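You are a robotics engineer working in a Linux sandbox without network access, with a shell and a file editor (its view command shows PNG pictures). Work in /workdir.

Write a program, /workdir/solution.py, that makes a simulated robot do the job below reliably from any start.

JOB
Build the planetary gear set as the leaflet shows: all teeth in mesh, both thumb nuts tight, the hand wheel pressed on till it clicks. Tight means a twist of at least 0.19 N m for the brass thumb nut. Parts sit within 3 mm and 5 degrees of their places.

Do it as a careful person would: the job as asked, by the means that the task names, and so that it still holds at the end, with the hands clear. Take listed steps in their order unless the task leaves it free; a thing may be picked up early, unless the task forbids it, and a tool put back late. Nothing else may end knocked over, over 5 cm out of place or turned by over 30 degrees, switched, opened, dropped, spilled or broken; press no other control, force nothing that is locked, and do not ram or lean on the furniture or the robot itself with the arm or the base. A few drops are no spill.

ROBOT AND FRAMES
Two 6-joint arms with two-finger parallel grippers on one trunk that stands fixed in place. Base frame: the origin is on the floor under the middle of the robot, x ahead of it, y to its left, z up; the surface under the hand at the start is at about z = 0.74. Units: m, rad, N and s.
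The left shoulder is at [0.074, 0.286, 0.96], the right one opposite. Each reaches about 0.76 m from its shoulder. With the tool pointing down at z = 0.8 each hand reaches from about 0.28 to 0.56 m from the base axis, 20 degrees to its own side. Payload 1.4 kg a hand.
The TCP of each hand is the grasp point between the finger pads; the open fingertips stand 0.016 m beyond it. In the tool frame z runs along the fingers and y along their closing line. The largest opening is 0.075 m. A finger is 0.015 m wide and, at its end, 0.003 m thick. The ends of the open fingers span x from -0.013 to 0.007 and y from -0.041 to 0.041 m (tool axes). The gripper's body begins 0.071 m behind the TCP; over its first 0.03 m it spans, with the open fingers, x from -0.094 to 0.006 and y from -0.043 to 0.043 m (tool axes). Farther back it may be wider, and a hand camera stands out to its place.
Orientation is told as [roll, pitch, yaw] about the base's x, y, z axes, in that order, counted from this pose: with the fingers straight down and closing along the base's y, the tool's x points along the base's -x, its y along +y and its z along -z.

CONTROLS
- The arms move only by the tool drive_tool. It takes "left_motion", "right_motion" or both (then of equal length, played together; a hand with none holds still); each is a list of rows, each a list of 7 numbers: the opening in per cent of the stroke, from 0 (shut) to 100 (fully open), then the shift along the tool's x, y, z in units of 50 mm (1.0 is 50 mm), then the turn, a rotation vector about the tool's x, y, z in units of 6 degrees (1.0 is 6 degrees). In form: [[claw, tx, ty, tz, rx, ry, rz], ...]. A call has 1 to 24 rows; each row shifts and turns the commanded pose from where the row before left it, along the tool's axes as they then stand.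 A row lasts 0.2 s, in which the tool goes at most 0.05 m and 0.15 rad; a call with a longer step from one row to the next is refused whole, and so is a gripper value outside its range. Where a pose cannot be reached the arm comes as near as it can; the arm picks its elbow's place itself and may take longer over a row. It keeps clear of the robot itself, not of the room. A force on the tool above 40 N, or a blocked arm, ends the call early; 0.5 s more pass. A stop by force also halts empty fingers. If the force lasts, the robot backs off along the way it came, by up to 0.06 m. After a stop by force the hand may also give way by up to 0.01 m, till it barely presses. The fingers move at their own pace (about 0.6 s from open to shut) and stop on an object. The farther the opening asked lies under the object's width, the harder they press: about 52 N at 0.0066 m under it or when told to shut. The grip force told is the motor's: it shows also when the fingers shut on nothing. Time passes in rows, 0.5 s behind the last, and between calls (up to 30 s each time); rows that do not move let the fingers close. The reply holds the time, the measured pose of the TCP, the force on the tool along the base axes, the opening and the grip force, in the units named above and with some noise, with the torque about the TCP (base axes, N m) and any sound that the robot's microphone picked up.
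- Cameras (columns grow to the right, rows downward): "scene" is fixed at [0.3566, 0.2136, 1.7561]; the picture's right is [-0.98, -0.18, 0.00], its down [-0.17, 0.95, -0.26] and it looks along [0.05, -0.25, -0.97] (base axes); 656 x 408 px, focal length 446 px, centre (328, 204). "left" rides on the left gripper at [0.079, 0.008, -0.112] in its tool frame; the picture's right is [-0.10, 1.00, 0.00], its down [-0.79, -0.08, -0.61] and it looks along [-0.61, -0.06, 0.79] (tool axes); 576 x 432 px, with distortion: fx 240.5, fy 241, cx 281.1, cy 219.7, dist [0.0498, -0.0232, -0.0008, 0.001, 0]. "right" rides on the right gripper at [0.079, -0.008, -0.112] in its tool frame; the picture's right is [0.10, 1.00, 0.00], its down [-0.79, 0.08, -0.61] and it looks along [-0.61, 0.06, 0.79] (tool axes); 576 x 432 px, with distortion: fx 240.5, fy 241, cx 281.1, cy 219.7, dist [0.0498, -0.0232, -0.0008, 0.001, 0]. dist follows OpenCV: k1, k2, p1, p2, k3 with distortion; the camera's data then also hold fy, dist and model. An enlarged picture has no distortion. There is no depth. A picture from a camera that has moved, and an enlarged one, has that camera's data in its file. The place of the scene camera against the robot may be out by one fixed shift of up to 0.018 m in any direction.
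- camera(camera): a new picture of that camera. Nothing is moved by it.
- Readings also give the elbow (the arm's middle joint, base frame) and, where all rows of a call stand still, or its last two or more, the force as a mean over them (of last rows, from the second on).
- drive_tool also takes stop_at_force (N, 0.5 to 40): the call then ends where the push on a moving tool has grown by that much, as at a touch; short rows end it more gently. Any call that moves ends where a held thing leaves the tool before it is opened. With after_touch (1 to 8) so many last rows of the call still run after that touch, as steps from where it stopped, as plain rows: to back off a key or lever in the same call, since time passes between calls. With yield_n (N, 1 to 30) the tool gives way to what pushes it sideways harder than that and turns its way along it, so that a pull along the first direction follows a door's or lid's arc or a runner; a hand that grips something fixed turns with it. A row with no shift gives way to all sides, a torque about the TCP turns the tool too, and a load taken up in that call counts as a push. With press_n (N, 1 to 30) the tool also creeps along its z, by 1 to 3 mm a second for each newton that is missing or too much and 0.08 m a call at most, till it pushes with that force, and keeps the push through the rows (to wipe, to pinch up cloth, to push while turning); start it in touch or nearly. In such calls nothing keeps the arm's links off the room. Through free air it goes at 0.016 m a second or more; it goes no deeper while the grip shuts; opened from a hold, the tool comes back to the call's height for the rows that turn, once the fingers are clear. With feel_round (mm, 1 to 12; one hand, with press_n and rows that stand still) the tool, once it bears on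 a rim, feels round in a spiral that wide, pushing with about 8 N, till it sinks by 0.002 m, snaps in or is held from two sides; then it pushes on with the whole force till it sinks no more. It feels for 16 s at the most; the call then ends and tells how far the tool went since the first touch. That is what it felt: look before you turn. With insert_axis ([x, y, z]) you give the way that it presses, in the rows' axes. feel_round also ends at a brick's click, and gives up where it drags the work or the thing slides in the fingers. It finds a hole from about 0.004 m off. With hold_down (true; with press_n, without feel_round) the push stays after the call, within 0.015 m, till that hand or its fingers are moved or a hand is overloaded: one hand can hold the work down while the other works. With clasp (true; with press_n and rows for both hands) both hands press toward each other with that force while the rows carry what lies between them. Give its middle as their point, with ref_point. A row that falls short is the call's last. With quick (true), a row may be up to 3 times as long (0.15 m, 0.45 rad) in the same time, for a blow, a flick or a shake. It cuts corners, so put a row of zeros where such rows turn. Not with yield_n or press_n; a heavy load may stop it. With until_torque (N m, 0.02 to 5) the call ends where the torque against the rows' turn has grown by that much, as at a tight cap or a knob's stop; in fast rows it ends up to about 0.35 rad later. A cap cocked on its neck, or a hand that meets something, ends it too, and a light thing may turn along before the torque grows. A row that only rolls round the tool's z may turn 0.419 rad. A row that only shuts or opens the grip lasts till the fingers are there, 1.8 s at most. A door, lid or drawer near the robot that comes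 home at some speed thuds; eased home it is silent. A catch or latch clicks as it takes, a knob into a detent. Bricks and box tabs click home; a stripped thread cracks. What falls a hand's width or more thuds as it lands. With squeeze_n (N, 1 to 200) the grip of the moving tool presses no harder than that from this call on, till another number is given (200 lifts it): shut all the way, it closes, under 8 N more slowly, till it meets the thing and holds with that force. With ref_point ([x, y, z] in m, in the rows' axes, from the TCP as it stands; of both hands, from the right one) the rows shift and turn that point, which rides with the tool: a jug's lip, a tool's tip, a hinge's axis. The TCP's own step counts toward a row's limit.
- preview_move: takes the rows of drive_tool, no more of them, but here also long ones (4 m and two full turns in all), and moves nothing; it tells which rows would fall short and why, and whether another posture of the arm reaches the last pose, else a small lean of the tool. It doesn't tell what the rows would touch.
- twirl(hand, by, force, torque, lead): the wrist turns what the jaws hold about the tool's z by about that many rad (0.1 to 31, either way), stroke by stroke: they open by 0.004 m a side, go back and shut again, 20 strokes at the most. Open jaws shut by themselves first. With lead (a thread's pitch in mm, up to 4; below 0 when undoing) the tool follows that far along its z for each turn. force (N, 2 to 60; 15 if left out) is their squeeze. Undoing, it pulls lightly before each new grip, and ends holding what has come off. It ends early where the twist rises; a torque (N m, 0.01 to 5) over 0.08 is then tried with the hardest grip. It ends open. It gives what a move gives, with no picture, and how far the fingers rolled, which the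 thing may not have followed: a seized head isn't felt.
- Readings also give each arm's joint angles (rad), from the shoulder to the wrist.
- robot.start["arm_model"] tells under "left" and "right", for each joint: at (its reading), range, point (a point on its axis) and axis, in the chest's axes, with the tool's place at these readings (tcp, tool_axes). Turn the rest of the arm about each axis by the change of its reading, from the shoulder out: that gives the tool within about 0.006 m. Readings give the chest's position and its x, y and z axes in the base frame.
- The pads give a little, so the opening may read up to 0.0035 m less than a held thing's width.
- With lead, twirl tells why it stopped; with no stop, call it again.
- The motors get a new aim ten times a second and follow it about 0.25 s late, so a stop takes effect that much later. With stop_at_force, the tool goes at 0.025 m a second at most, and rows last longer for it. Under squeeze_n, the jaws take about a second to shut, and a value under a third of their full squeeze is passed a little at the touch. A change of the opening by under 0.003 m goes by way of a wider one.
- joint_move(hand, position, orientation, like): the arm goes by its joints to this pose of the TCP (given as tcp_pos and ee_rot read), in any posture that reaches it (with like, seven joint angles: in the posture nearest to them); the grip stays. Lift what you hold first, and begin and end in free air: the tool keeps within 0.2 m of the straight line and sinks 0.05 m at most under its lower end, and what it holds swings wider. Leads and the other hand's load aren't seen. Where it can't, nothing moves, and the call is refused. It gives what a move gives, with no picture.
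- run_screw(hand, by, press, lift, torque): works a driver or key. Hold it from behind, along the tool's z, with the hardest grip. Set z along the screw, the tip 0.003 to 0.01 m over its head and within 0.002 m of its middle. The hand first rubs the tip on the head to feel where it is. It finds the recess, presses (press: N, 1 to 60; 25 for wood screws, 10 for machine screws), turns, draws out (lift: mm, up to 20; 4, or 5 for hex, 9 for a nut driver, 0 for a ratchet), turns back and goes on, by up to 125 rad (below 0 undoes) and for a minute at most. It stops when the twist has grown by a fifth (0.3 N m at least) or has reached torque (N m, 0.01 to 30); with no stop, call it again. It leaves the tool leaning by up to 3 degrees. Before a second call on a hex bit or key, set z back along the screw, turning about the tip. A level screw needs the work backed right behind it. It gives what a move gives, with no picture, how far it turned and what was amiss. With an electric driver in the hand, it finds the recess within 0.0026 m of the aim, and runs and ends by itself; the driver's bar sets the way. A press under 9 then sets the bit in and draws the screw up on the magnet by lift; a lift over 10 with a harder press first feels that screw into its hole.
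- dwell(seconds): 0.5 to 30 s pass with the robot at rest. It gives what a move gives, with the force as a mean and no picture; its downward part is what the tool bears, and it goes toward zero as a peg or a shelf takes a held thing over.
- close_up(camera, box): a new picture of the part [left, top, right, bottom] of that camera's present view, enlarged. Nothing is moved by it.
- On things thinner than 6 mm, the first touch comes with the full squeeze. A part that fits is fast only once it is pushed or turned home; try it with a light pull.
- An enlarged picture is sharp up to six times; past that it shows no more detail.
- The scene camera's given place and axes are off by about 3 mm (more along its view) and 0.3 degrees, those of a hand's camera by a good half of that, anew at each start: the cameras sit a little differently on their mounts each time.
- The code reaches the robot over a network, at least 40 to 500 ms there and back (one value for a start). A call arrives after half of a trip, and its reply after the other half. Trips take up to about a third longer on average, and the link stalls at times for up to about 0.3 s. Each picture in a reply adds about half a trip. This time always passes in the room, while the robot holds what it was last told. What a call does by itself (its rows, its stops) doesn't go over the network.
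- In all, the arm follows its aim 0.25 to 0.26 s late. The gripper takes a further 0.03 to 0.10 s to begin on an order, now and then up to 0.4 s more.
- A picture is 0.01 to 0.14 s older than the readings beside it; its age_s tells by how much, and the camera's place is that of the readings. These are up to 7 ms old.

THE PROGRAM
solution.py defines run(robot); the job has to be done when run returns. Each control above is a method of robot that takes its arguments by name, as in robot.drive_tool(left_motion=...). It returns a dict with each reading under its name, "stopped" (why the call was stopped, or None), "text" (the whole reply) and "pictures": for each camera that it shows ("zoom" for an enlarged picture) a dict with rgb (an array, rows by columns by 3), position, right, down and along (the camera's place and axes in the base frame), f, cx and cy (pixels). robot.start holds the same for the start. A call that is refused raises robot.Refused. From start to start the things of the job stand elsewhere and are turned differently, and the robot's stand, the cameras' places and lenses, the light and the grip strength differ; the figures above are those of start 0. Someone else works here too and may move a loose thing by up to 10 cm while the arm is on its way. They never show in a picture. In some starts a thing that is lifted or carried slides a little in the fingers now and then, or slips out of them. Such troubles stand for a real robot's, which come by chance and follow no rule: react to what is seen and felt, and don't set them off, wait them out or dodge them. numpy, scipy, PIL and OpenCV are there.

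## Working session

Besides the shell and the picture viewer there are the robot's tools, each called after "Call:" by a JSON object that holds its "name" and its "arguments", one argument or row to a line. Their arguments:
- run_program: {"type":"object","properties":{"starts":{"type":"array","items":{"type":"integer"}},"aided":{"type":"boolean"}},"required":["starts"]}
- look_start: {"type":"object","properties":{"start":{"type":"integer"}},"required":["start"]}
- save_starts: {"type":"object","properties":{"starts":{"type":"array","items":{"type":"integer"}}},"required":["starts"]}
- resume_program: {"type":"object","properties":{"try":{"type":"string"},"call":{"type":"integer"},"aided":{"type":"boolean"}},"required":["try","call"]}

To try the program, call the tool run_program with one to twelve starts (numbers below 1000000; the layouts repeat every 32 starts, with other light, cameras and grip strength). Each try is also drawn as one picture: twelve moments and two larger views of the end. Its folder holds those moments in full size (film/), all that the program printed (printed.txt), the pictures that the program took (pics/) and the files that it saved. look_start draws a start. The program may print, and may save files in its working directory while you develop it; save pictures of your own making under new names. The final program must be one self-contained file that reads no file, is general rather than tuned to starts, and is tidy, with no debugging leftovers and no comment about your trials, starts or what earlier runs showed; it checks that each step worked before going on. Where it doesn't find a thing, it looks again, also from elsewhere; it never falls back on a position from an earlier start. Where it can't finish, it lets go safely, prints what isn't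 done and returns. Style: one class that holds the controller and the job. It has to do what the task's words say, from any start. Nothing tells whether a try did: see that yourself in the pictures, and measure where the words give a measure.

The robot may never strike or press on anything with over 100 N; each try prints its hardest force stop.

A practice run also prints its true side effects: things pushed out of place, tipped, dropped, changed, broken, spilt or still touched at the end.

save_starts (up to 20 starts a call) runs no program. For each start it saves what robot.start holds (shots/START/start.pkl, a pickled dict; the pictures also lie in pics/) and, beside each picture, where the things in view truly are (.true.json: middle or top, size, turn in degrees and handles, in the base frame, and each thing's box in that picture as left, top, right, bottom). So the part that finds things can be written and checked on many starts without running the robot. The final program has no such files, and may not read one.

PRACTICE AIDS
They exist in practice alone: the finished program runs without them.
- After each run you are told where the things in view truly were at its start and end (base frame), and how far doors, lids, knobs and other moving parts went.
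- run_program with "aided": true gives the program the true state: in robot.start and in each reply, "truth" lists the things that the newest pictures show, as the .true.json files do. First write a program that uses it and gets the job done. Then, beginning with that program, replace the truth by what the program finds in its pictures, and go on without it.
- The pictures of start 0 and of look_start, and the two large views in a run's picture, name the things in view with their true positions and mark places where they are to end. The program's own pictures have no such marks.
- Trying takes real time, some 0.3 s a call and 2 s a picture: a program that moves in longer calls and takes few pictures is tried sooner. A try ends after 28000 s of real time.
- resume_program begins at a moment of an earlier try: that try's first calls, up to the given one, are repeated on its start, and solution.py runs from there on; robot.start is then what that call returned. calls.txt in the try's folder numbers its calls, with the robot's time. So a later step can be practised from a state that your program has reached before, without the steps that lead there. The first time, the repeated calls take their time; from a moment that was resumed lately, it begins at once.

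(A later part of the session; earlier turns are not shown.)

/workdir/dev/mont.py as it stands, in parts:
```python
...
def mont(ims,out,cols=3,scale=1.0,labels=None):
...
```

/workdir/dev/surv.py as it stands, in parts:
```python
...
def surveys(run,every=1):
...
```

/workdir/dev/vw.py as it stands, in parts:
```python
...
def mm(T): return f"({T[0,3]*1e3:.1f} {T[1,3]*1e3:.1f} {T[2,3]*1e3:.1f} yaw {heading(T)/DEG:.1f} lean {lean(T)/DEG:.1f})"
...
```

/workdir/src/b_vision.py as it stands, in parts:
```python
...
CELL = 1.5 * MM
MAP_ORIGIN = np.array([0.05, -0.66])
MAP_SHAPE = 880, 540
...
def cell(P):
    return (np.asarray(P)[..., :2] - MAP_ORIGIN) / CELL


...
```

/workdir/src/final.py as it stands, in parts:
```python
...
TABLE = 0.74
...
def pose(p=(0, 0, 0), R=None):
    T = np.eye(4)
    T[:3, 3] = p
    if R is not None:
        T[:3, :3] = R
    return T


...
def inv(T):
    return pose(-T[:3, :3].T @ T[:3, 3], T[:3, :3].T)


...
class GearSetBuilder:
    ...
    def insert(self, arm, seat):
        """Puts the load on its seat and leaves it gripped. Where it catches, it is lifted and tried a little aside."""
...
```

```bash
cd /workdir; sed -n 700,1040p src/c_job.py; cat src/d_dev.py
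```

```text
        for look in range(3):
            T = self.align(arm, seat)
            angles = to_cylinder(arm, T)[0] + math.pi * (1 + look / 3 + np.arange(3) * 2 / 3)
            for shift in [(0, 0), *polar((1.2 + 0.6 * look) * MM, angles)]:
                if self.lower(arm, pose([*shift, k.proud]) @ T, k.entry - k.proud):
                    return
                self.drive(arm, [raised(self.where(arm), 3 * MM), raised(T, k.entry + 0.012)], pace=0.005)
        self.failed.append(self.trial)
        raise RuntimeError(f"the {k.name} does not go on")

    def fit_part(self, k):
        """Takes one part of a kind to its place, or does what is needed first."""
        parts, targets = self.seek(k), self.seat_holds(k)
        if not targets:
            raise RuntimeError(f"the place of the {k.name} is out of reach")
        plans = [(plan.cost, i) for i, p in enumerate(parts) if (plan := self.pair(k, self.sources(p, targets), targets))]
        if not plans:
            self.fetch(parts, targets)
            return
        plate = self.plate.pose
        plan = self.pick(parts[min(plans)[1]], targets)
        seat = inv(plate) @ plan.target
        clicks = self.clicks
        self.insert(plan.arm, seat)
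        if k is WHEEL:
            self.press_home(plan.arm, clicks)
        self.release(plan.arm)
        part = Record(kind=k, pose=raised(seat, k.proud * (k is NUT)), seat=seat, home=k is not NUT)
        self.fitted.append(part)
        if not self.sits(plan.arm, part):
            self.fitted.pop()
            self.note_fall(k, self.plate.pose @ part.pose)
            raise RuntimeError(f"the {k.name} does not sit in its place")

    def fetch(self, parts, targets):
        """Brings one of the parts nearer to where a single grip will take it to a target."""
        k = parts[0].kind
        if movable := [p for p in parts if self.sources(p)]:
            self.set_aside(movable[0], onward=targets)
        elif blockers := [b for p in parts for b in self.blockers(p) if self.sources(b)]:
            self.set_aside(blockers[0])
        elif k is BRIDGE:
            self.hook_bridge(parts[0])
        else:
            self.loose = [p for p in self.loose if p is not parts[0]]
            self.doubted.append(parts[0])
            raise RuntimeError(f"the {k.name} cannot be gripped as it lies")

    def sits(self, arm, newest):
        """Looks whether a part sits in its place on the plate, and notes how the gears stand."""
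        plate = self.see_plate(arm)
        parts = self.on_plate(plate)
        view = self.hand_view(arm, np.vstack([corners(p.kind.solids, p.pose) for p in parts]), 0.004)
        for part, known in zip(parts, self.fitted):
            others = [Record(kind=PLATE, pose=plate.pose)] + [p for p in parts if p is not part]
            fits = [fit(view, part.kind, raised(part.pose, lift * MM), (0.5, 0.5, 1, 0.5, 0.5, 3), others)
                    for lift in (range(0, 13, 3) if known is newest else [0])]
            seen = max(fits, key=lambda seen: seen.share - 20 * (seen.pose - part.pose)[2, 3])
            offset = inv(part.pose) @ seen.pose
            if seen.share > 0.6 and seen.count > 60 and part.kind in (SUN, PLANET):
                known.pose = known.pose @ spin(heading(offset))
            if known is newest:
                verdict = seen.shown < 40 or (seen.share > (0.3 if part.kind is SLEEVE else 0.5) and offset[2, 3] < 4 * MM)
        return verdict

    # ------------------------------------------------------------ fastening

    def plan_stroke(self, nut):
        """The arm and the tool's poses, counted from the nut's place, for the best clockwise stroke."""
        place = self.nut_place(nut)
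        obstacles = self.obstacles(self.things(Record(kind=NUT, pose=place)))
        options = []
        for (i, arm), tilt in itertools.product(enumerate(self.arms), (0, 15, 30)):
            circle = [grasp(spin(-STEP * n, 6 * MM * UP), tilt * DEG) for n in range(46)] * 2
            costs = [self.effort(arm, place @ G, (place @ G)[2, 3] + HOVER, [NUT_OPENING], obstacles) for G in circle]
            for first in range(46):
                run = list(itertools.takewhile(math.isfinite, costs[first:first + 24]))
                if len(run) > 5:
                    cost = max(run) + tilt / 10 - len(run) + self.failed.count(("stroke", i, tilt)) ** 2
                    options.append((cost, i, tilt, circle[first:first + len(run)]))
        if not options:
            raise RuntimeError("the thumb nut is out of reach")
        _, i, tilt, arc = min(options, key=lambda o: o[0])
        self.trial = "stroke", i, tilt
        return self.arms[i], arc

    def nut_place(self, nut):
        return pose((self.plate.pose @ nut.pose)[:3, 3])

    def torque(self, arm):
        """The clockwise twist that the hand keeps up."""
        return np.mean([self.call("dwell", seconds=0.5)[arm.name + "_moment"][2] for _ in range(3)])

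    def stroke(self, arm, nut, end):
        """Turns the gripped nut clockwise by an angle, slowly once it draws up. Returns whether it is tight."""
        axis, start = self.nut_place(nut), self.where(arm)

        def turned(angle):
            return axis @ spin(-angle, [0, 0, -PITCH * angle / math.tau]) @ inv(axis) @ start

        angle, slow, strained, read, tight = 0, 0, 0, 0, False
        while angle < end - 0.02 and not tight:
            if slow:
                step = 0.12 if read < TIGHT / 2 else 0.05
                angle, strained = min(end, angle + step), strained + step * (read > TIGHT * 0.75)
                self.drive(arm, [turned(angle)], push=3 + 15 * max(read, 0), squeeze_n=FULL_SQUEEZE)
            elif self.drive(arm, [turned(a) for a in np.arange(end, angle + 0.01, -STEP)[::-1]],
                            push=3, until_torque=0.2)["stopped"]:
                angle = max(angle, wrap(heading(start) - heading(self.where(arm)) - end / 2) + end / 2)
            else:
                angle = end
            read = self.state[arm.name + "_moment"][2]
            slow = 3 if read > 0.12 or not slow else slow - 1
            # A twist that holds level for long is turning the plate, and will rise no more.
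            enough = TIGHT - 0.05 * (strained > 0.45)
            tight = read > enough - 0.03 and self.torque(arm) > enough
        nut.pose[2, 3] = max(nut.seat[2, 3], nut.pose[2, 3] - PITCH * angle / math.tau)
        return tight

    def tighten(self, nut):
        """Runs a nut down its post, stroke by stroke, till it is tight or has drawn out of reach."""
        arm, arc = self.plan_stroke(nut)
        span = STEP * (len(arc) - 1)
        arm.opening = STROKE
        self.travel(arm, self.aloft(arm, self.nut_place(nut) @ arc[0]))
        self.see_plate(arm)
        arm.opening = NUT_OPENING
        self.drive(arm, [raised(self.nut_place(nut) @ arc[0], HOVER)], pace=0.01, rest=2)
        self.come_down(arm, self.nut_place(nut) @ arc[0])
        for _ in range(int(1.4 * NUT.proud / PITCH * math.tau / span) + 1):
            self.see_plate(arm)
            path = [self.nut_place(nut) @ G for G in arc]
            if min(joints_for(arm, T)[2] for T in path) < 0.25:
                return
            self.settle(arm, path[0], slack=1.7)
            # A light grip gives way, so that the plate is not dragged about while the nut runs free.
            free = nut.pose[2, 3] - nut.seat[2, 3] > PITCH * span / math.tau
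            self.set_jaws(arm, 0, LIGHT_SQUEEZE if free else FULL_SQUEEZE)
            if abs(self.width(arm) - NUT.handles[0][1]) > 4 * MM:
                raise RuntimeError("the fingers did not close on the thumb nut")
            tight = self.stroke(arm, nut, span)
            self.relax(arm)
            self.set_jaws(arm, NUT_OPENING)
            if tight:
                self.drive(arm, [self.aloft(arm, self.where(arm))], pace=0.012, rest=2)
                counted, nut.pose = nut.pose[2, 3] - nut.seat[2, 3] < 2 * MM, nut.seat.copy()
                nut.home = self.sits(arm, nut) or counted
                return
            self.drive(arm, path[::-1], rest=1)
        raise RuntimeError("the thumb nut does not tighten")

    def press_home(self, arm, clicks):
        """Presses the gripped hand wheel down till one more click has been heard."""
        for push in (5, 10, 15, 20, 25):
            self.drive(arm, [self.where(arm)], push=push, pace=0.004, rest=1)
            if self.clicks > clicks and push >= 10:
                return
        raise RuntimeError("the hand wheel does not click")

    # ------------------------------------------------------------ bringing things within reach

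    def strain(self, T):
        """How far beyond the arms' easy reach a plate at T lies."""
        posts = np.array([[radius(arm, T @ seat) for arm in self.arms] for seat in NUT.seats])
        middle = np.array([radius(arm, T) for arm in self.arms])
        return (8 * np.maximum(posts.min(1) - 0.45, 0).sum() + 1.5 * np.maximum(middle - 0.45, 0).sum()
                + np.maximum(posts - 0.53, 0).sum())

    def sweep(self, goal):
        """The plate at steps along its straight way to the goal."""
        T = self.plate.pose
        return [Record(kind=PLATE, pose=pose(p, T[:3, :3])) for p in np.linspace(T[:3, 3], goal[:3, 3], 7)]

    def in_the_way(self, goal, margin):
        ways = np.array([inv(step.pose) for step in self.sweep(goal)[1:]])
        found = []
        for part in self.loose:
            P = corners(part.kind.solids[:1], part.pose)[::2]
            P = np.einsum("nij,kj->nki", ways[:, :3, :3], P) + ways[:, None, :3, 3]
            if inside(PLATE.solids[0], P * [1, 1, 0], margin).any():
                found.append(part)
        return found

    def work_place(self):
        """The best place for the plate: in easy reach, well on the table, and with little in the way."""
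        T = self.plate.pose
        best = self.strain(T) - 0.03, T
        for x, y in itertools.product(np.arange(0.3, 0.52, 0.01), np.arange(-0.2, 0.2, 0.01)):
            goal = pose([x, y, TABLE], T[:3, :3])
            cost = self.strain(goal) + 0.3 * gap(goal, T)
            if cost < best[0] and lookup(self.room, corners(PLATE.solids[:1], goal)).min() > 0.012:
                cost += 0.04 * len(self.in_the_way(goal, 0.02))
                best = min(best, (cost, goal), key=lambda b: b[0])
        return best[1]

    def bring_plate(self):
        """One step toward having the plate within easy reach. Returns whether it is there."""
        goal = self.work_place()
        distance = gap(goal, self.plate.pose)
        if distance < 0.018:
            return True
        blockers = self.in_the_way(goal, 0.012)
        if blockers:
            self.set_aside(min(blockers, key=lambda p: p.kind.radius), self.sweep(goal))
        else:
            self.drag(self.plate, PLATE, (goal - self.plate.pose)[:3, 3] * min(1, 0.11 / distance))
        return False

    def hook_bridge(self, bridge):
        """Draws a bridge that cannot be gripped to the nearest place where it can."""
        others = self.things(bridge)
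        obstacles = self.obstacles(others)
        space = np.minimum(distances(footprints(others)), self.room)
        outline = corners(BRIDGE.solids, bridge.pose)
        hooks = self.holds(HOOK, [bridge.pose], obstacles, turned=False)
        options = []
        for length, angle in itertools.product(np.arange(0.03, 0.22, 0.02), np.arange(0, 360, 15) * DEG):
            shift = np.r_[polar(length, angle)[0], 0]
            clearances = [lookup(space, outline + shift * t).min() for t in np.linspace(0, 1, 12)]
            if min(clearances) >= min(clearances[0], 0.005) and clearances[-1] > 0.012:
                goal = pose(shift) @ bridge.pose
                grips = self.holds(BRIDGE, [goal], obstacles)
                if grips and self.holds(HOOK, [goal], obstacles, keys=hooks, turned=False):
                    options.append((30 * length + min(cost for cost, _ in grips.values()), shift))
        if not options:
            raise RuntimeError("the bridge cannot be drawn within reach")
        self.drag(bridge, HOOK, min(options, key=lambda o: o[0])[1])

    def drag(self, thing, k, shift):
        """Slides the plate by one of its pins, or the bridge by its hole."""
        def look():
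            return self.see_plate(arm) if k is PLATE else self.see_part(arm, thing, 0.025)

        for _ in range(2):
            ends = [thing, Record(kind=k, pose=pose(shift) @ thing.pose)]
            plan = self.pair(k, *(self.holds(k, [p.pose], self.obstacles(self.things(thing) + [p] * (k is PLATE)),
                                             turned=False) for p in ends))
            if plan is None:
                raise RuntimeError(f"the {k.name} cannot be got hold of")
            arm = plan.arm
            self.approach(k, plan, thing.pose @ plan.grasp)
            look()
            T = thing.pose @ plan.grasp
            if gap(T, self.where(arm)) < 0.015:
                break
        opening = arm.opening = plan.width + 0.012 * (k is PLATE)
        self.drive(arm, [self.aloft(arm, T)], rest=2)
        self.drive(arm, [raised(T, HOVER)], pace=0.02, rest=1)
        look()
        T = thing.pose @ plan.grasp
        self.come_down(arm, T)
        self.set_jaws(arm, 0)
        if abs(self.width(arm) - plan.width) > 3 * MM:
            raise RuntimeError(f"the fingers did not get hold of the {k.name}")
        start = self.where(arm)
        self.drive(arm, [pose(shift * t) @ T for t in np.linspace(0, 1, 6)], pace=0.008)
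        self.drive(arm, [pose(shift) @ T], np.clip(self.lead(arm) * [1, 1, 0], -0.015, 0.015), pace=0.008)
        self.relax(arm)
        thing.pose = pose((self.where(arm) - start)[:3, 3] * [1, 1, 0]) @ thing.pose
        self.set_jaws(arm, opening)
        self.drive(arm, [self.aloft(arm, self.where(arm))], pace=0.015, rest=2)
        look()

    # ------------------------------------------------------------ the whole

    def step(self):
        """Does the next thing that is to be done. Returns whether the gear set is finished."""
        if not all(arm.errors.any() for arm in self.arms):
            self.calibrate()
            return False
        for arm in self.arms:
            if arm.load:
                self.unload(arm)
        self.survey()
        slack = [p for p in self.fitted if not p.home]
        wanted = [k for k in LEAFLET_ORDER if self.open_seats(k)]
        if self.fallen:
            self.retrieve(self.fallen.pop())
        elif slack:
            self.tighten(slack[0])
        elif not wanted:
            return True
        elif self.fitted or self.bring_plate():
            self.fit_part(wanted[0])
        return False

    def recover(self):
        """Gets the hands clear of the work after a step has failed."""
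        for arm in self.arms:
            if not arm.parked:
                self.relax(arm)
                if arm.load is None:
                    self.set_jaws(arm, min(STROKE, self.width(arm) + 0.01))
                self.drive(arm, [self.aloft(arm, self.where(arm))], pace=0.01)

    def attempt(self, step):
        """Runs a step, after clearing up what the one before has left. Returns its result, or None if it fails."""
        self.trial = None
        try:
            if self.upset:
                self.upset = False
                self.recover()
            return step()
        except (RuntimeError, self.robot.Refused) as trouble:
            print(f"A step has failed: {trouble}.")
            self.failed.append(self.trial)
            self.troubles += 1
            self.upset = True
            return None

    def let_go(self):
        """Puts down what the hands hold and takes them out of the way."""
        for arm in self.arms:
            if arm.load:
                self.unload(arm)
        self.park(*self.arms)
        return True

    def build(self):
        for _ in range(90):
            if self.attempt(self.step):
                print("The gear set is built.")
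                return
            if self.troubles > 24:
                break
        for _ in range(3):
            if self.attempt(self.let_go):
                break
        undone = [f"{len(self.open_seats(k))} x {k.name} to be fitted" for k in LEAFLET_ORDER if self.open_seats(k)]
        undone += [f"a {p.kind.name} to be tightened" for p in self.fitted if not p.home]
        print("Not done:", ", ".join(undone or ["the last check"]))


def run(robot):
    GearSetBuilder(robot).build()

# ======================================================================== DEV
import json as _json, pickle as _pk, sys as _sys, os as _os, time as _time, traceback as _tb, glob as _glob
np.set_printoptions(precision=1, suppress=True, linewidth=200)
_KINDS = [PLATE] + LEAFLET_ORDER + [HOOK]
class _P(_pk.Pickler):
    def persistent_id(s, o):
        for i, k in enumerate(_KINDS):
            if o is k or (isinstance(o, Record) and getattr(o, 'name', 0) == 'plate' and i == 0): return i
class _U(_pk.Unpickler):
    def persistent_load(s, i): return _KINDS[i]
def _mm(T): return f"({T[0,3]*1e3:.1f} {T[1,3]*1e3:.1f} {T[2,3]*1e3:.1f} yaw {heading(T)/DEG:.1f} lean {lean(T)/DEG:.1f})"
_DEV = Record(truth=None, n=0, views=[], times={}, last=[])
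_find, _fit, _make_view = find, fit, make_view
def make_view(picture, T, cast):
    v = _make_view(picture, T, cast); v.n = _DEV.n; v.cast = cast; v.pic = {k: x for k, x in picture.items() if k != 'rgb'}; return v
def _logview(tag, view, args):
    _os.makedirs('v', exist_ok=True)
    with open(f'v/{view.n:03d}_{len(_DEV.views)}.pkl', 'wb') as f:
        _P(f).dump(dict(tag=tag, n=view.n, pic=view.pic, pose=view.pose, cast=view.cast, clear=np.packbits(view.clear > 0.5), shape=view.clear.shape, args=args))
    _DEV.views.append(0)
_find_fallen = find_fallen
def find_fallen(view, part, reach, others, axis=UP):
    _DEV.quiet = True
    try: r = _find_fallen(view, part, reach, others, axis)
    finally: _DEV.quiet = False
    _logview('fallen', view, (Record(**vars(part)), None, reach, axis, others, r))
    print(f"   [{view.n}] FALLEN {part.kind.name} {r.share:.2f}/{r.count} at {_mm(r.pose)} low {corners(r.kind.solids, r.pose)[:,2].min()*1e3:.1f}{_true(r)}")
    return r
def find(view, thing, sigma, reach, others=()):
    r = _find(view, thing, sigma, reach, others); angles = None
    if getattr(_DEV, 'quiet', 0): return r
    _logview('find', view, (thing, sigma, reach, angles, others, r))
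    D = inv(thing.pose) @ r.pose
    print(f"   [{view.n}] {thing.kind.name} {r.share:.2f}/{r.count} d {(r.pose-thing.pose)[:3,3]*1e3} r {rotvec(D)/DEG} at {_mm(r.pose)}{_true(r)}")
    return r
def fit(view, k, guess, sigma, *a, **kw):
    r = _fit(view, k, guess, sigma, *a, **kw)
    if sigma[0] == 0.5: _DEV.last = (_DEV.last + [f"{r.share:.2f}/{r.shown}"])[-5:]
    return r
def _true(r):
    try:
        c = apply(r.pose, [0, 0, r.kind.height / 2]); L = _DEV.truth if isinstance(_DEV.truth, list) else _DEV.truth['things']
        t = min((t for t in L if r.kind.name in t['name']), key=lambda t: np.linalg.norm(c - t['centre']))
        return f" TRUE {(t['centre'] - c) * 1e3} tilt {t['tilt']}"
    except Exception: return ''
class Dev(GearSetBuilder):
    def call(self, tool, **a):
        _DEV.n += 1
        t0, c0 = _time.time(), self.state.get('clock', 0)
        r = GearSetBuilder.call(self, tool, **a)
        e = _DEV.times.setdefault(tool, [0, 0, 0]); e[0] += 1; e[1] += _time.time() - t0; e[2] += self.state.get('clock', 0) - c0
        t = r.get('text', '')
        if r.get('truth') and r.get('pictures'):
            _DEV.truth = r['truth']
            with open('truth.txt', 'a') as f: print(_json.dumps([_DEV.n, r.get('clock'), r['truth']]), file=f)
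        if r.get('stopped') or any(w in t.lower() for w in ('sound', 'hear', 'click', 'thud', 'crack', 'short')): print(f"   [{_DEV.n}] !! {r.get('stopped')} | {[l for l in t.splitlines() if not l.startswith(('left_', 'right_', 'clock', 'chest'))]}")
        return r
    def save(self):
        with open(f'state_{_DEV.n:04d}.pkl', 'wb') as f:
            d = {k: v for k, v in self.__dict__.items() if k != 'robot' and not callable(v)}
            d['state'] = {k: v for k, v in d['state'].items() if k != 'pictures'}
            d['room'] = None if self.room is None else self.room.astype(np.float16)
            _P(f).dump(d)
    @classmethod
    def load(cls, robot, path):
        self = cls.__new__(cls); self.__dict__.update(_U(open(path, 'rb')).load()); self.robot = robot
        if self.room is not None: self.room = self.room.astype(np.float32)
        for a in self.arms: a.adrift = getattr(a, 'adrift', False)
        for k, v in GearSetBuilder(robot).__dict__.items() if 'scene' in robot.start.get('pictures', {}) and 'left' in robot.start['pictures'] else (): self.__dict__.setdefault(k, v)
        _DEV.n = int(path[-8:-4]); return self
def _trace(name, show=lambda s, r, *a, **k: ''):
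    f = getattr(GearSetBuilder, name)
    def g(self, *a, **k):
        t0 = _time.process_time(); n0 = _DEV.n
        r = f(self, *a, **k)
        print(f"[{n0}-{_DEV.n}] {name} {show(self, r, *a, **k)} cpu {_time.process_time()-t0:.1f}", flush=True); return r
    setattr(Dev, name, g)
_trace('survey', lambda s, r: _mm(s.plate.pose) + ' ' + ' '.join(f"{p.kind.name[:2]}({p.pose[0,3]*1e3:.0f},{p.pose[1,3]*1e3:.0f}|{p.score:.2f})" for p in s.loose))
_trace('calibrate_arm', lambda s, r, a: f"{a.name} base {a.errors[:3]*1e3} {a.errors[3:6]/DEG} q {a.errors[6:12]/DEG} sag {a.errors[12:15]/DEG} cam {a.errors[15:18]*1e3} {a.errors[18:]/DEG}")
_trace('pick', lambda s, r, p, t: f"{p.kind.name} {r.arm.name} tilt {180-lean(r.grasp)/DEG:.0f} cost {r.cost:.1f} w {s.width(r.arm)*1e3:.1f}")
_trace('settle', lambda s, r, a, T, **k: f"err {(s.where(a)-T)[:3,3]*1e3} {turn_between(s.where(a),T)/DEG:.1f} lead {s.lead(a)*1e3}")
_trace('lower', lambda s, r, a, T, *x, **k: f"{r} err {(s.where(a)-T)[:3,3]*1e3} {turn_between(s.where(a),T)/DEG:.1f} lead {s.lead(a)*1e3} F {s.state[a.name+'_contact_force']}")
_trace('plan_stroke', lambda s, r, n: f"{s.trial} n {len(r[1])} r {radius(r[0], s.nut_place(n))*1e3:.0f}")
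_trace('sits', lambda s, r, a, n: f"{n.kind.name} {r} {_DEV.last}")
_trace('stroke', lambda s, r, a, n, k, **_: f"{r} z {(s.where(a)-s.plate.pose@n.seat)[2,3]*1e3:.1f} est {(n.pose-n.seat)[2,3]*1e3:.1f} M {s.state[a.name+'_moment']} F {s.state[a.name+'_contact_force']}")
_trace('descend', lambda s, r, a, T, h: f"err {(s.where(a)-raised(T,h[-1]*MM))[:3,3]*1e3} {turn_between(s.where(a),T)/DEG:.1f} lead {s.lead(a)*1e3}")
_trace('insert', lambda s, r, a, seat: f"{a.load.kind.name} {s.trial} elbow {joints_for(a,s.where(a))[2]:.2f} t {s.state['clock']}")
_trace('press_home', lambda s, r, a, c: f"F {s.state[a.name+'_contact_force']} w {s.width(a)*1e3:.1f}")
_trace('take', lambda s, r, p, plan: f"{p.kind.name} lean {lean(p.pose)/DEG:.0f} {plan.key} cost {plan.cost:.1f} w {s.width(plan.arm)*1e3:.1f}")
_trace('put_down', lambda s, r, a, place: f"{_mm(place)} tool {to_cylinder(a, s.where(a))[3:]/DEG} r {radius(a, place)*1e3:.0f}")
_trace('work_place', lambda s, r: _mm(r) + f" strain {s.strain(r):.2f}")
_trace('free_spot', lambda s, r, p, *a, **k: p.kind.name + ' ' + _mm(next(iter(r.values()))[1]))
_trace('drag', lambda s, r, t, k, d: f"{k.name} {d*1e3} {_mm(t.pose)}")
def run(robot):
    out, _sys.stdout = _sys.stdout, open('log.txt', 'w', buffering=1)
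    cfg = {}
    exec(open('/workdir/src/cfg.py').read(), globals(), cfg)
    d = Dev.load(robot, cfg['STATE']) if cfg.get('STATE') else Dev(robot)
    t0 = _time.time()
    try: cfg['main'](d)
    except Exception: _tb.print_exc(file=_sys.stdout); print('CRASH', file=out); d.save()
    finally: _sys.stdout = out; print('fitted', len(d.fitted), 'troubles', d.troubles, 'MB', __import__('resource').getrusage(0).ru_maxrss // 1024, 'TIMES', {k: np.round(v).tolist() for k, v in _DEV.times.items()}, 'cpu', round(_time.process_time()), 'wall', round(_time.time() - t0), _time.strftime('%H:%M:%S', _time.gmtime(t0)))
```

```bash
cd /workdir; cat dev/show.py dev/fall.py dev/vw.py; python3 dev/show.py 3 0.6 28:98/223 28:107/93 28:110/427 28:110/616 28:110/702 28:105/620 28:107/402 28:110/123 28:110/661
```

```text
"""show.py COLS SCALE run:start/call[.k] ..."""
import sys; sys.path.insert(0,'/workdir/dev')
from vw import *
cols,scale=int(sys.argv[1]),float(sys.argv[2]); ims=[]; labs=[]
for a in sys.argv[3:]:
    run,_,c=a.partition('/'); c,_,k=c.partition('.'); v,(thing,sigma,reach,angles,others,r)=load(run,c,int(k or 0))
    ims.append(overlay(v,r.kind.solids,r.pose,scale,others)); labs.append(f'{a} {r.share:.2f}/{r.count}')
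mont(ims,'/workdir/pics/m.png',cols,1.0,labs)
"""Re-runs find_fallen on logged views: fall.py RUN..."""
import sys,time; sys.path.insert(0,'/workdir/dev')
from bench import *
def cases(run):
    TR=truths(run)
    for n,args in views(run):
        if args[1] is None: yield n,args,TR[n]
def truth_of(r,L):
    c=apply(r.pose,[0,0,r.kind.height/2]); L=[t for t in L if r.kind.name in t['name']]
    if not L: return np.full(3,np.nan),-1
    t=min(L,key=lambda t:np.linalg.norm(c-t['centre'])); return (t['centre']-c)*1e3,t['tilt']
if __name__=='__main__':
    for run in sys.argv[1:]:
        for n,(thing,_,reach,axis,others,r),L in cases(run):
            v,_=load(run,n); t0=time.process_time()
            if run.startswith('27'): thing=Record(kind=thing.kind,pose=level(r.pose@pose(r.kind.height/2*UP),TABLE))
            s=find_fallen(v,thing,reach,others,UP if axis is None else axis); d,t=truth_of(s,L)
            print(run,n,thing.kind.name[:6],f'old {r.share:.2f}/{r.count} {lean(r.pose)/DEG:.0f} | new {s.share:.2f}/{s.count} lean {lean(s.pose)/DEG:.0f} true {t} off {d} cpu {time.process_time()-t0:.1f}',flush=True)
import sys, glob, json, pickle, os
sys.path.insert(0,'/workdir/dev')
from mont import mont
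exec(open('/workdir/src/a_base.py').read()+open('/workdir/src/b_vision.py').read()+open('/workdir/src/c_job.py').read())
np.set_printoptions(precision=1, suppress=True, linewidth=200)
KINDS=[PLATE]+LEAFLET_ORDER+[HOOK]
class U(pickle.Unpickler):
    def persistent_load(s,i): return KINDS[i]
def rundir(run):
    r,_,s=str(run).partition(':'); return glob.glob(f'/workdir/runs/{int(r):03d}_start{s or "*"}')[0]
_idx={}
def picture(run,pic):
    d=rundir(run)
    if d not in _idx: _idx[d]=[(f,json.load(open(f))) for f in sorted(glob.glob(d+'/pics/*_zoom.json'))]
    def dist(j): return abs(j['cx']-pic['cx'])+abs(j['cy']-pic['cy'])+abs(j['f']-pic['f'])+1e4*np.abs(np.array(j['position'])-pic['position']).sum()+1e4*np.abs(np.array(j['right'])-pic['right']).sum()+100*abs(j.get('age_s',0)-pic.get('age_s',0))
    f,j=min(_idx[d],key=lambda a:dist(a[1]))
    return cv2.imread(f[:-4]+'png')[...,::-1].copy()
def load(run,call,k=0):
    f=sorted(glob.glob(f'{rundir(run)}/v/{int(call):03d}_*.pkl'),key=lambda f:int(f.split('_')[-1][:-4]))[k]
    d=U(open(f,'rb')).load()
    rgb=picture(run,d['pic'])
    v=make_view({**d['pic'],'rgb':rgb},d['pose'],d['cast']); v.rgb=rgb
    v.clear=np.unpackbits(d['clear'])[:d['shape'][0]*d['shape'][1]].reshape(d['shape']).astype(np.float32)
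    return v,d['args']
def state(run,n):
    s=GearSetBuilder.__new__(GearSetBuilder); s.__dict__.update(U(open(f'{rundir(run)}/state_{int(n):04d}.pkl','rb')).load())
    if s.room is not None: s.room=s.room.astype(np.float32)
    return s
def overlay(view,solids,T,scale=1.0,others=(),o=None,reach=0.4,mask=None):
    if o is None:
        o=cv2.resize(cv2.cvtColor(view.rgb,cv2.COLOR_RGB2BGR),None,fx=scale,fy=scale,interpolation=cv2.INTER_CUBIC)
        cs,_=cv2.findContours(np.uint8(cv2.resize(view.clear,None,fx=scale,fy=scale)<0.5),cv2.RETR_LIST,cv2.CHAIN_APPROX_SIMPLE); cv2.drawContours(o,cs,-1,(0,255,255),1)
    m=measure(view,solids,T,reach*MM,mask,others)
    if m is None: return o
    for q,f,d,sc in zip(m.uv,m.found,m.miss,m.scale):
        cv2.circle(o,tuple(np.int32(((q+0.5)*scale-0.5)*16)),12,(255,255,255) if (f>0.1 and abs(d)<2.2*np.hypot(1e-4,0.35/sc)) else (255,0,255),-1,16,4)
    return o
def mm(T): return f"({T[0,3]*1e3:.1f} {T[1,3]*1e3:.1f} {T[2,3]*1e3:.1f} yaw {heading(T)/DEG:.1f} lean {lean(T)/DEG:.1f})"
def shape_fit(views,Ts,make,g,free,reaches=(0.8,0.6,0.5,0.4,0.4),others=None,sig=(5,5,0.05,0.1,0.1,10),Gs=None):
    g=dict(g); Ts=list(Ts); n=len(views); T0=list(Gs or Ts); others=others or [()]*n
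    K=1/(np.array(sig)*np.repeat([MM,DEG],3))**2
    for reach in reaches:
        model=make(g); alts=[make({**g,k:g[k]+0.001}) for k in free]; D=[]
        for v,T,G,o in zip(views,Ts,T0,others):
            m=measure(v,model,T,reach*MM,None,o); eye=apply(inv(T),v.pose[:3,3]); P=contour(model,eye)[0]
            idx=np.array([np.argmin(((P-p)**2).sum(1)) for p in m.P])
            B=np.array([((Pa[idx]-m.P)*m.normal).sum(1)/0.001 if len(Pa:=contour(a,eye)[0])==len(P) else 0*m.miss for a in alts]).T
            b=inv(T)@G; D.append((np.c_[m.normal,np.cross(m.P,m.normal),B],m,np.r_[b[:3,3],rotvec(b)]))
        x=np.zeros(6*n+len(free))
        for it in range(6):
            H=np.diag(np.r_[np.tile(K,n),np.ones(len(free))*4.]); bb=np.r_[np.concatenate([K*d[2] for d in D]),np.zeros(len(free))]; rs=[]
            for i,(J,m,_) in enumerate(D):
                I=np.r_[6*i:6*i+6,6*n:len(x)]; r=m.miss-J@x[I]
                w=m.found*m.weight/(1+(r/(0.5*reach*MM))**2)**2/(1e-4)**2/8; rs.append(np.abs(r[m.found>0.3]))
                H[np.ix_(I,I)]+=J.T@(J*w[:,None]); bb[I]+=J.T@(w*m.miss)
            x=np.linalg.solve(H,bb)
        Ts=[T@twist(x[6*i:6*i+6]) for i,T in enumerate(Ts)]
        for k,v in zip(free,x[6*n:]): g[k]+=v
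    sd=np.sqrt(np.diag(np.linalg.inv(H)))[6*n:]
    print('median res mm',np.round(np.median(np.concatenate(rs))*1e3,3),' '.join(f'{k}={g[k]:.2f}({s:.2f})' for k,s in zip(free,sd)))
    return Ts,g
def on_table(v,T,z=TABLE):
    e=v.pose[:3,3]; p=T[:3,3]; return level(pose(e+(p-e)*(z-e[2])/(p[2]-e[2]),T[:3,:3]))
if __name__=='__main__':
    run,cols,scale=sys.argv[1],int(sys.argv[2]),float(sys.argv[3]); ims=[]; labs=[]
    for a in sys.argv[4:]:
        c,_,k=a.partition('.'); v,(thing,sigma,reach,angles,others,r)=load(run,c,int(k or 0))
        ims.append(overlay(v,r.kind.solids,r.pose,scale,others)); labs.append(f'{a} {r.share:.2f}/{r.count}')
    mont(ims,'/workdir/pics/m.png',cols,1.0,labs)
```

View /workdir/pics/m.png

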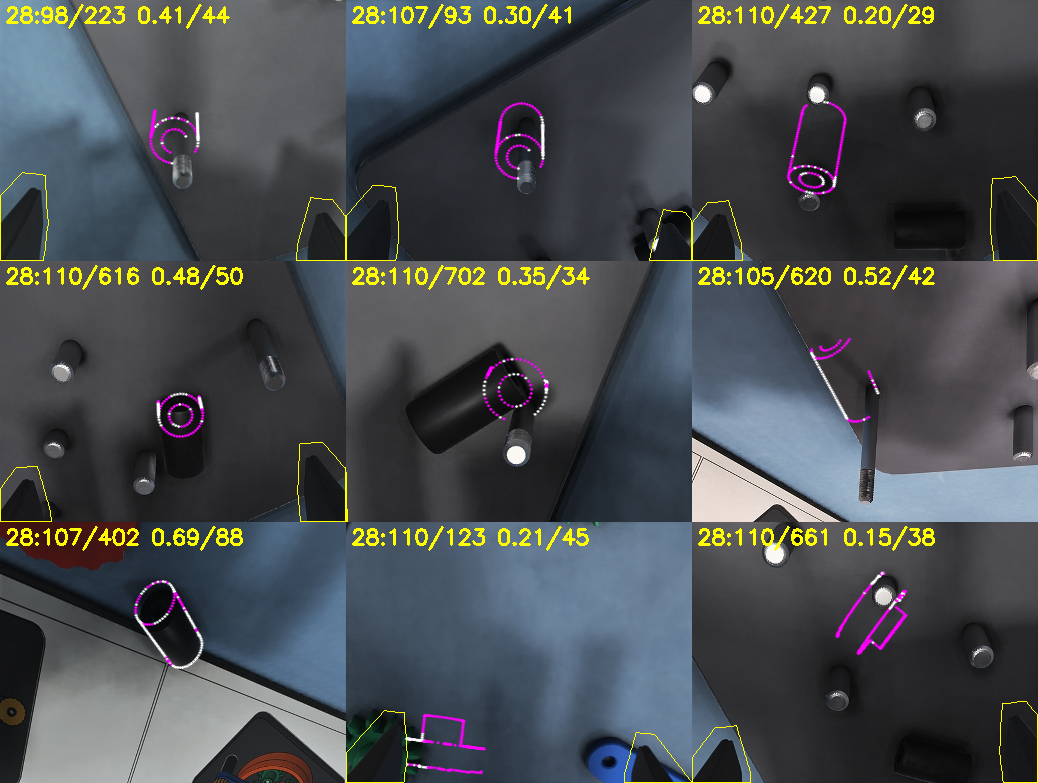

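```bash
cd /workdir; cat dev/bench.py | head -70; cat dev/surv.py; grep -n "DROP\|RESULT\|failed\|survey" runs/028_start110/log.txt | sed -n 1,200p | cut -c1-220 | grep -A6 "DROP spacer" | head -70
```

```text
import sys,time; sys.path.insert(0,'/workdir/dev')
from vw import *
def truths(run):
    return {n:(t if isinstance(t,list) else t['things']) for n,c,t in map(json.loads,open(rundir(run)+'/truth.txt'))}
def off(r,L):
    c=apply(r.pose,[0,0,r.kind.height/2]); L=[t for t in L if r.kind.name in t['name']]
    return (min(L,key=lambda t:np.linalg.norm(c-t['centre']))['centre']-c)*1e3 if L else np.full(3,np.nan)
def views(run):
    for f in sorted(glob.glob(rundir(run)+'/v/*.pkl'),key=lambda f:int(f.split('_')[-1][:-4])):
        d=U(open(f,'rb')).load(); yield d['n'],d['args']
def replate(v,thing,sigma,reach,others):
    on=[o for o in others if o.pose[2,3]>TABLE+0.005]
    held=[o for o in on if not any(np.linalg.norm((thing.pose@s)[:3,3]-o.pose[:3,3])<0.007 and abs((thing.pose@s)[2,3]-o.pose[2,3])<0.0061 for s in o.kind.seats)]
    fitted=[o for o in on if not any(o is h for h in held)]
    k=plate_with([Record(kind=o.kind,pose=inv(thing.pose)@o.pose) for o in fitted])
    return find(v,Record(kind=k,pose=thing.pose),sigma,reach,[o for o in others if not any(o is f for f in fitted)]),fitted,held
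if __name__=='__main__':
    what=sys.argv[1]
    for run in sys.argv[2:]:
        TR=truths(run)
        for n,(thing,sigma,reach,_,others,r) in views(run):
            if what=='plate' and thing.kind is PLATE and sigma[0]==8 and any(o.pose[2,3]>TABLE+0.005 and o.kind is RING for o in others):
                v,_=load(run,n); t0=time.process_time(); s,fitted,held=replate(v,thing,sigma,reach,others)
                print(run,n,len(fitted),[h.kind.name[:4] for h in held],f'old {r.share:.2f}/{r.count} {off(r,TR[n])} yaw {heading(r.pose)/DEG:.1f} | new {s.share:.2f}/{s.count} {off(s,TR[n])} yaw {heading(s.pose)/DEG:.1f} lean {lean(s.pose)/DEG:.1f} cpu {time.process_time()-t0:.1f}',flush=True)
            if what=='sleeve' and thing.kind is SLEEVE:
                v,_=load(run,n); s=find(v,thing,sigma,reach,others)
                print(run,n,'held' if sigma[0]==2 else 'free',f'old {r.share:.2f}/{r.count} {off(r,TR[n])} | new {s.share:.2f}/{s.count} {off(s,TR[n])} d {(s.pose-thing.pose)[:3,3]*1e3} lean {lean(s.pose)/DEG:.1f}',flush=True)
"""Replays the surveys of runs and compares the finds with the truth."""
import sys,re; sys.path.insert(0,'/workdir/dev')
from vw import *
import vw
def surveys(run,every=1):
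    d=rundir(run); TR=[json.loads(l) for l in open(d+'/truth.txt')]; F=sorted(glob.glob(d+'/pics/*.json'),key=lambda f:int(f.split('/')[-1].split('_')[0])); F=[f for f in F if not f.endswith('true.json') and not f.split('/')[-1].startswith('000')]
    assert len(F)==len(TR),(len(F),len(TR))
    at={t[0]:i for i,t in enumerate(TR)}; st=None; k=0
    for l in open(d+'/log.txt'):
        if l.startswith('STATE'): st=int(l.split()[1])
        m=re.match(r'\[(\d+)-(\d+)\] survey',l)
        if m and st:
            k+=1
            if k%every: continue
            s=state(run,st); n=int(m[2]); views=[]; things={}
            for c in (n-2,n-1,n):
                f=F[at[c]]; j=json.load(open(f)); rgb=cv2.imread(f[:-4]+'png')[...,::-1].copy()
                v=make_view({**j,'rgb':rgb},raised(camera_pose(j),s.scene.lift),s.scene.cast); v.rgb=rgb; views.append(v)
                t=TR[at[c]][2]
                for x in (t if isinstance(t,list) else t['things']): things[(x['name'],tuple(x['centre']))]=x
            yield n,s,views,list(things.values())
def score(run,every=3):
    out=[]
    for n,s,views,T in surveys(run,every):
        mat=cv2.morphologyEx(overhead(views,"mat",TABLE),cv2.MORPH_OPEN,disc(0.003)); plate=footprints([s.plate])
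        P=[t for t in T if t['name']=='gear plate']
        if not P: continue
        off=np.array(P[0]['centre'][:2])-s.plate.pose[:2,3]
        for k in [PLATE]+LEAFLET_ORDER:
            true=[np.array(t['centre'][:2])-off for t in T if k.name in t['name'] and (k is PLATE or t['centre'][2]<0.74+k.height/2+0.005)]
            if not true: continue
            fs=spot(views,k,mat if k is PLATE else mat|plate); used=set()
            for p in true:
                d=[np.linalg.norm(f.pose[:2,3]-p) for f in fs]
                if d and min(d)<0.035: i=int(np.argmin(d)); used.add(i); out.append((run,n,k.name,'hit',fs[i].score,d[i]*1e3))
                else: out.append((run,n,k.name,'miss',0,0))
            for i,f in enumerate(fs):
                if i not in used and not lookup(plate,f.pose[:3,3]) and not any(np.linalg.norm(f.pose[:2,3]+off-t['centre'][:2])<0.02 for t in T) and min(radius(a,f.pose) for a in s.arms)<0.78: out.append((run,n,k.name,'false',f.score,0))
    return out
def report(R):
    for k in [PLATE]+LEAFLET_ORDER:
        H=np.array([r[4:] for r in R if r[2]==k.name and r[3]=='hit']); Fa=[r[4] for r in R if r[2]==k.name and r[3]=='false']; M=[r[0] for r in R if r[2]==k.name and r[3]=='miss']
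        print(k.name.ljust(14),len(H),'score min/5/50',np.percentile(H[:,0],[0,5,50]).round(2).tolist(),'err 50/95/max',np.percentile(H[:,1],[50,95,100]).round(1).tolist(),'false',len(Fa),np.round(sorted(Fa)[-3:],2).tolist(),'miss',len(M),sorted(set(M)))
if __name__=='__main__':
    report([r for run in sys.argv[1:] for r in score(run)])
112:DROP spacer sleeve  (468.0 262.2 820.6 yaw -5.0 lean 59.2)
114:[228-232] survey (487.3 90.0 740.0 yaw 94.7 lean 0.0) ha(407,347|1.00) su(319,136|0.95) sp(261,68|0.91) th(536,-57|0.91) pl(420,-189|0.91) pl(268,-188|0.91) ri(555,341|0.90) pl(490,-140|0.90) pl(427,-114|0.89) th(651
116:RESULT spacer sleeve steps 1 left 0 [0, 180]
118:[234-238] survey (487.3 90.0 740.0 yaw 94.7 lean 0.0) ha(407,347|1.00) sp(375,271|1.00) su(319,136|0.95) sp(261,68|0.91) th(536,-57|0.91) pl(420,-189|0.91) pl(268,-188|0.90) ri(555,341|0.90) pl(490,-139|0.90) pl(427,
127:DROP thumb nut  (587.0 -112.6 820.0 yaw 19.2 lean 56.7)
129:[253-258] survey (487.3 90.0 740.0 yaw 94.7 lean 0.0) ha(407,347|1.00) sp(375,271|1.00) su(319,136|0.95) sp(261,68|0.91) pl(420,-189|0.91) pl(268,-188|0.91) ri(555,341|0.90) pl(490,-140|0.90) pl(427,-114|0.90) th(651
142:[284-288] survey (487.3 90.0 740.0 yaw 94.7 lean 0.0) ha(407,347|1.00) sp(375,271|1.00) su(319,136|0.95) sp(262,68|0.92) pl(420,-189|0.91) pl(268,-188|0.91) ri(555,341|0.90) pl(490,-140|0.90) pl(427,-114|0.90) th(651
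--
211:DROP spacer sleeve plate (493.9 68.6 833.4 yaw -28.4 lean 77.2)
213:[419-424] survey (487.3 90.0 740.0 yaw 94.7 lean 0.0) ha(407,347|1.00) sp(375,271|1.00) th(359,-139|1.00) pl(678,-168|1.00) su(320,136|0.95) pl(420,-189|0.91) ri(555,341|0.90) pl(490,-140|0.90) pl(427,-114|0.89) th(6
215:A step has failed: the spacer sleeve is not where it fell.
216:RESULT spacer sleeve steps 1 left 0 [90, 180]
218:[430-435] survey (487.3 90.0 740.0 yaw 94.7 lean 0.0) ha(407,347|1.00) sp(375,271|1.00) th(359,-139|1.00) pl(678,-168|1.00) su(319,136|0.95) pl(420,-189|0.91) ri(555,341|0.90) pl(490,-140|0.90) pl(427,-114|0.90) th(6
227:DROP sun gear  (490.6 249.4 832.4 yaw -4.0 lean 64.1)
229:[448-452] survey (487.3 90.0 740.0 yaw 94.7 lean 0.0) ha(407,347|1.00) sp(375,271|1.00) th(359,-139|1.00) pl(678,-168|1.00) pl(420,-189|0.91) pl(490,-140|0.90) ri(555,341|0.90) pl(427,-114|0.90) th(651,-56|0.88) br(3
--
270:DROP spacer sleeve  (475.9 261.6 822.1 yaw -4.8 lean 67.2)
272:[530-534] survey (487.3 90.0 740.0 yaw 94.7 lean 0.0) ha(407,347|1.00) pl(678,-168|1.00) su(320,184|1.00) th(596,-60|1.00) pl(420,-189|0.91) ri(555,341|0.90) pl(490,-139|0.90) pl(427,-114|0.90) th(651,-56|0.89) sp(33
274:RESULT spacer sleeve steps 1 left 0 [90, 0]
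276:[536-540] survey (487.3 90.0 740.0 yaw 94.7 lean 0.0) ha(407,347|1.00) pl(678,-168|1.00) su(320,184|1.00) th(596,-60|1.00) sp(340,272|1.00) pl(420,-189|0.91) pl(490,-140|0.90) ri(555,341|0.90) pl(427,-114|0.90) th(65
286:DROP planet gear  (628.2 -142.7 833.6 yaw -16.9 lean 65.1)
288:[556-561] survey (487.3 90.0 740.0 yaw 94.7 lean 0.0) ha(407,347|1.00) pl(678,-168|1.00) su(320,184|1.00) th(596,-60|1.00) sp(340,272|1.00) ri(555,341|0.90) pl(490,-140|0.90) pl(427,-114|0.90) th(651,-56|0.90) pl(678
290:RESULT planet gear steps 1 left 0 [0, 0, 0, 0]
--
316:DROP spacer sleeve plate (488.1 141.5 827.1 yaw -20.3 lean 75.4)
318:[609-613] survey (487.3 90.0 740.0 yaw 94.7 lean 0.0) pl(678,-168|1.00) su(320,184|1.00) th(596,-60|1.00) pl(676,-129|1.00) ha(667,488|1.00) pl(490,-140|0.90) ri(555,341|0.90) pl(427,-114|0.90) th(651,-56|0.89) br(35
321:A step has failed: the spacer sleeve is not where it was.
323:[621-626] survey (487.3 90.0 740.0 yaw 94.7 lean 0.0) pl(678,-168|1.00) su(320,184|1.00) th(596,-60|1.00) pl(676,-129|1.00) ha(667,488|1.00) pl(490,-140|0.90) ri(555,341|0.90) pl(427,-114|0.89) th(651,-56|0.89) br(35
325:A step has failed: the spacer sleeve is not where it fell.
326:RESULT spacer sleeve steps 2 left 0 [90, 90]
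328:[632-637] survey (487.3 90.0 740.0 yaw 94.7 lean 0.0) pl(678,-168|1.00) su(320,184|1.00) th(596,-60|1.00) pl(676,-129|1.00) ha(667,488|1.00) ri(555,341|0.90) pl(490,-140|0.90) pl(427,-114|0.90) th(651,-56|0.89) br(35
```

```bash
cd /workdir; cat > dev/onplate.py <<'EOF'
import sys; sys.path.insert(0,'/workdir/dev')
from surv import *
def tone(views,z):
    total=0;cnt=0
    for view in views:
        lens=np.array([[view.f,0,view.centre[0]],[0,view.f,view.centre[1]],[0,0,1]])
        plane=np.array([[CELL,0,MAP_ORIGIN[0]],[0,CELL,MAP_ORIGIN[1]],[0,0,z],[0,0,1]])
        H=lens@inv(view.pose)[:3]@plane
        total=total+cv2.warpPerspective(view.log,H,MAP_SHAPE[::-1],flags=cv2.INTER_LINEAR|cv2.WARP_INVERSE_MAP)
        cnt=cnt+cv2.warpPerspective(view.clear,H,MAP_SHAPE[::-1],flags=cv2.INTER_LINEAR|cv2.WARP_INVERSE_MAP)
    return total/np.maximum(cnt,1e-3)[...,None]
ims=[];labs=[]
for run,ns in (('28:110',(424,613,699)),('28:98',(220,)),('28:107',(90,)),('28:105',(617,))):
    for n,s,views,T in surveys(run):
        if min(abs(n-x) for x in ns)<4:
            I=tone(views,TABLE+0.018); c=np.int32(cell(s.plate.pose[:3,3]))
            crop=I[c[1]-90:c[1]+90,c[0]-90:c[0]+90]
            ims.append(cv2.resize(np.uint8(np.clip((crop[...,::-1]-2.5)/3*255,0,255)),None,fx=2,fy=2)); labs.append(f'{run}/{n}')
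            print(run,n,[(t['centre'],t['tilt']) for t in T if 'sleeve' in t['name']],mm(s.plate.pose))
mont(ims,'/workdir/pics/m.png',3,1.0,labs)
EOF
python3 dev/onplate.py
```

```text
28:110 424 [([0.483, 0.015, 0.76], 90), ([0.368, 0.267, 0.754], 180)] (487.3 90.0 740.0 yaw 94.7 lean 0.0)
28:110 613 [([0.483, 0.015, 0.76], 90), ([0.496, 0.132, 0.76], 90)] (487.3 90.0 740.0 yaw 94.7 lean 0.0)
28:110 699 [([0.483, 0.015, 0.76], 90), ([0.496, 0.132, 0.76], 90)] (487.3 90.0 740.0 yaw 94.7 lean 0.0)
28:98 220 [([0.388, 0.132, 0.754], 0), ([0.494, 0.002, 0.76], 90)] (488.4 -8.6 740.0 yaw 89.0 lean 0.0)
28:107 90 [([0.253, 0.121, 0.754], 0), ([0.473, -0.092, 0.76], 90)] (495.9 -88.5 740.0 yaw 94.9 lean 0.0)
28:105 617 [([0.617, 0.17, 0.754], 0), ([0.558, -0.044, 0.76], 90)] (606.0 -14.4 740.0 yaw 124.9 lean 0.0)
```

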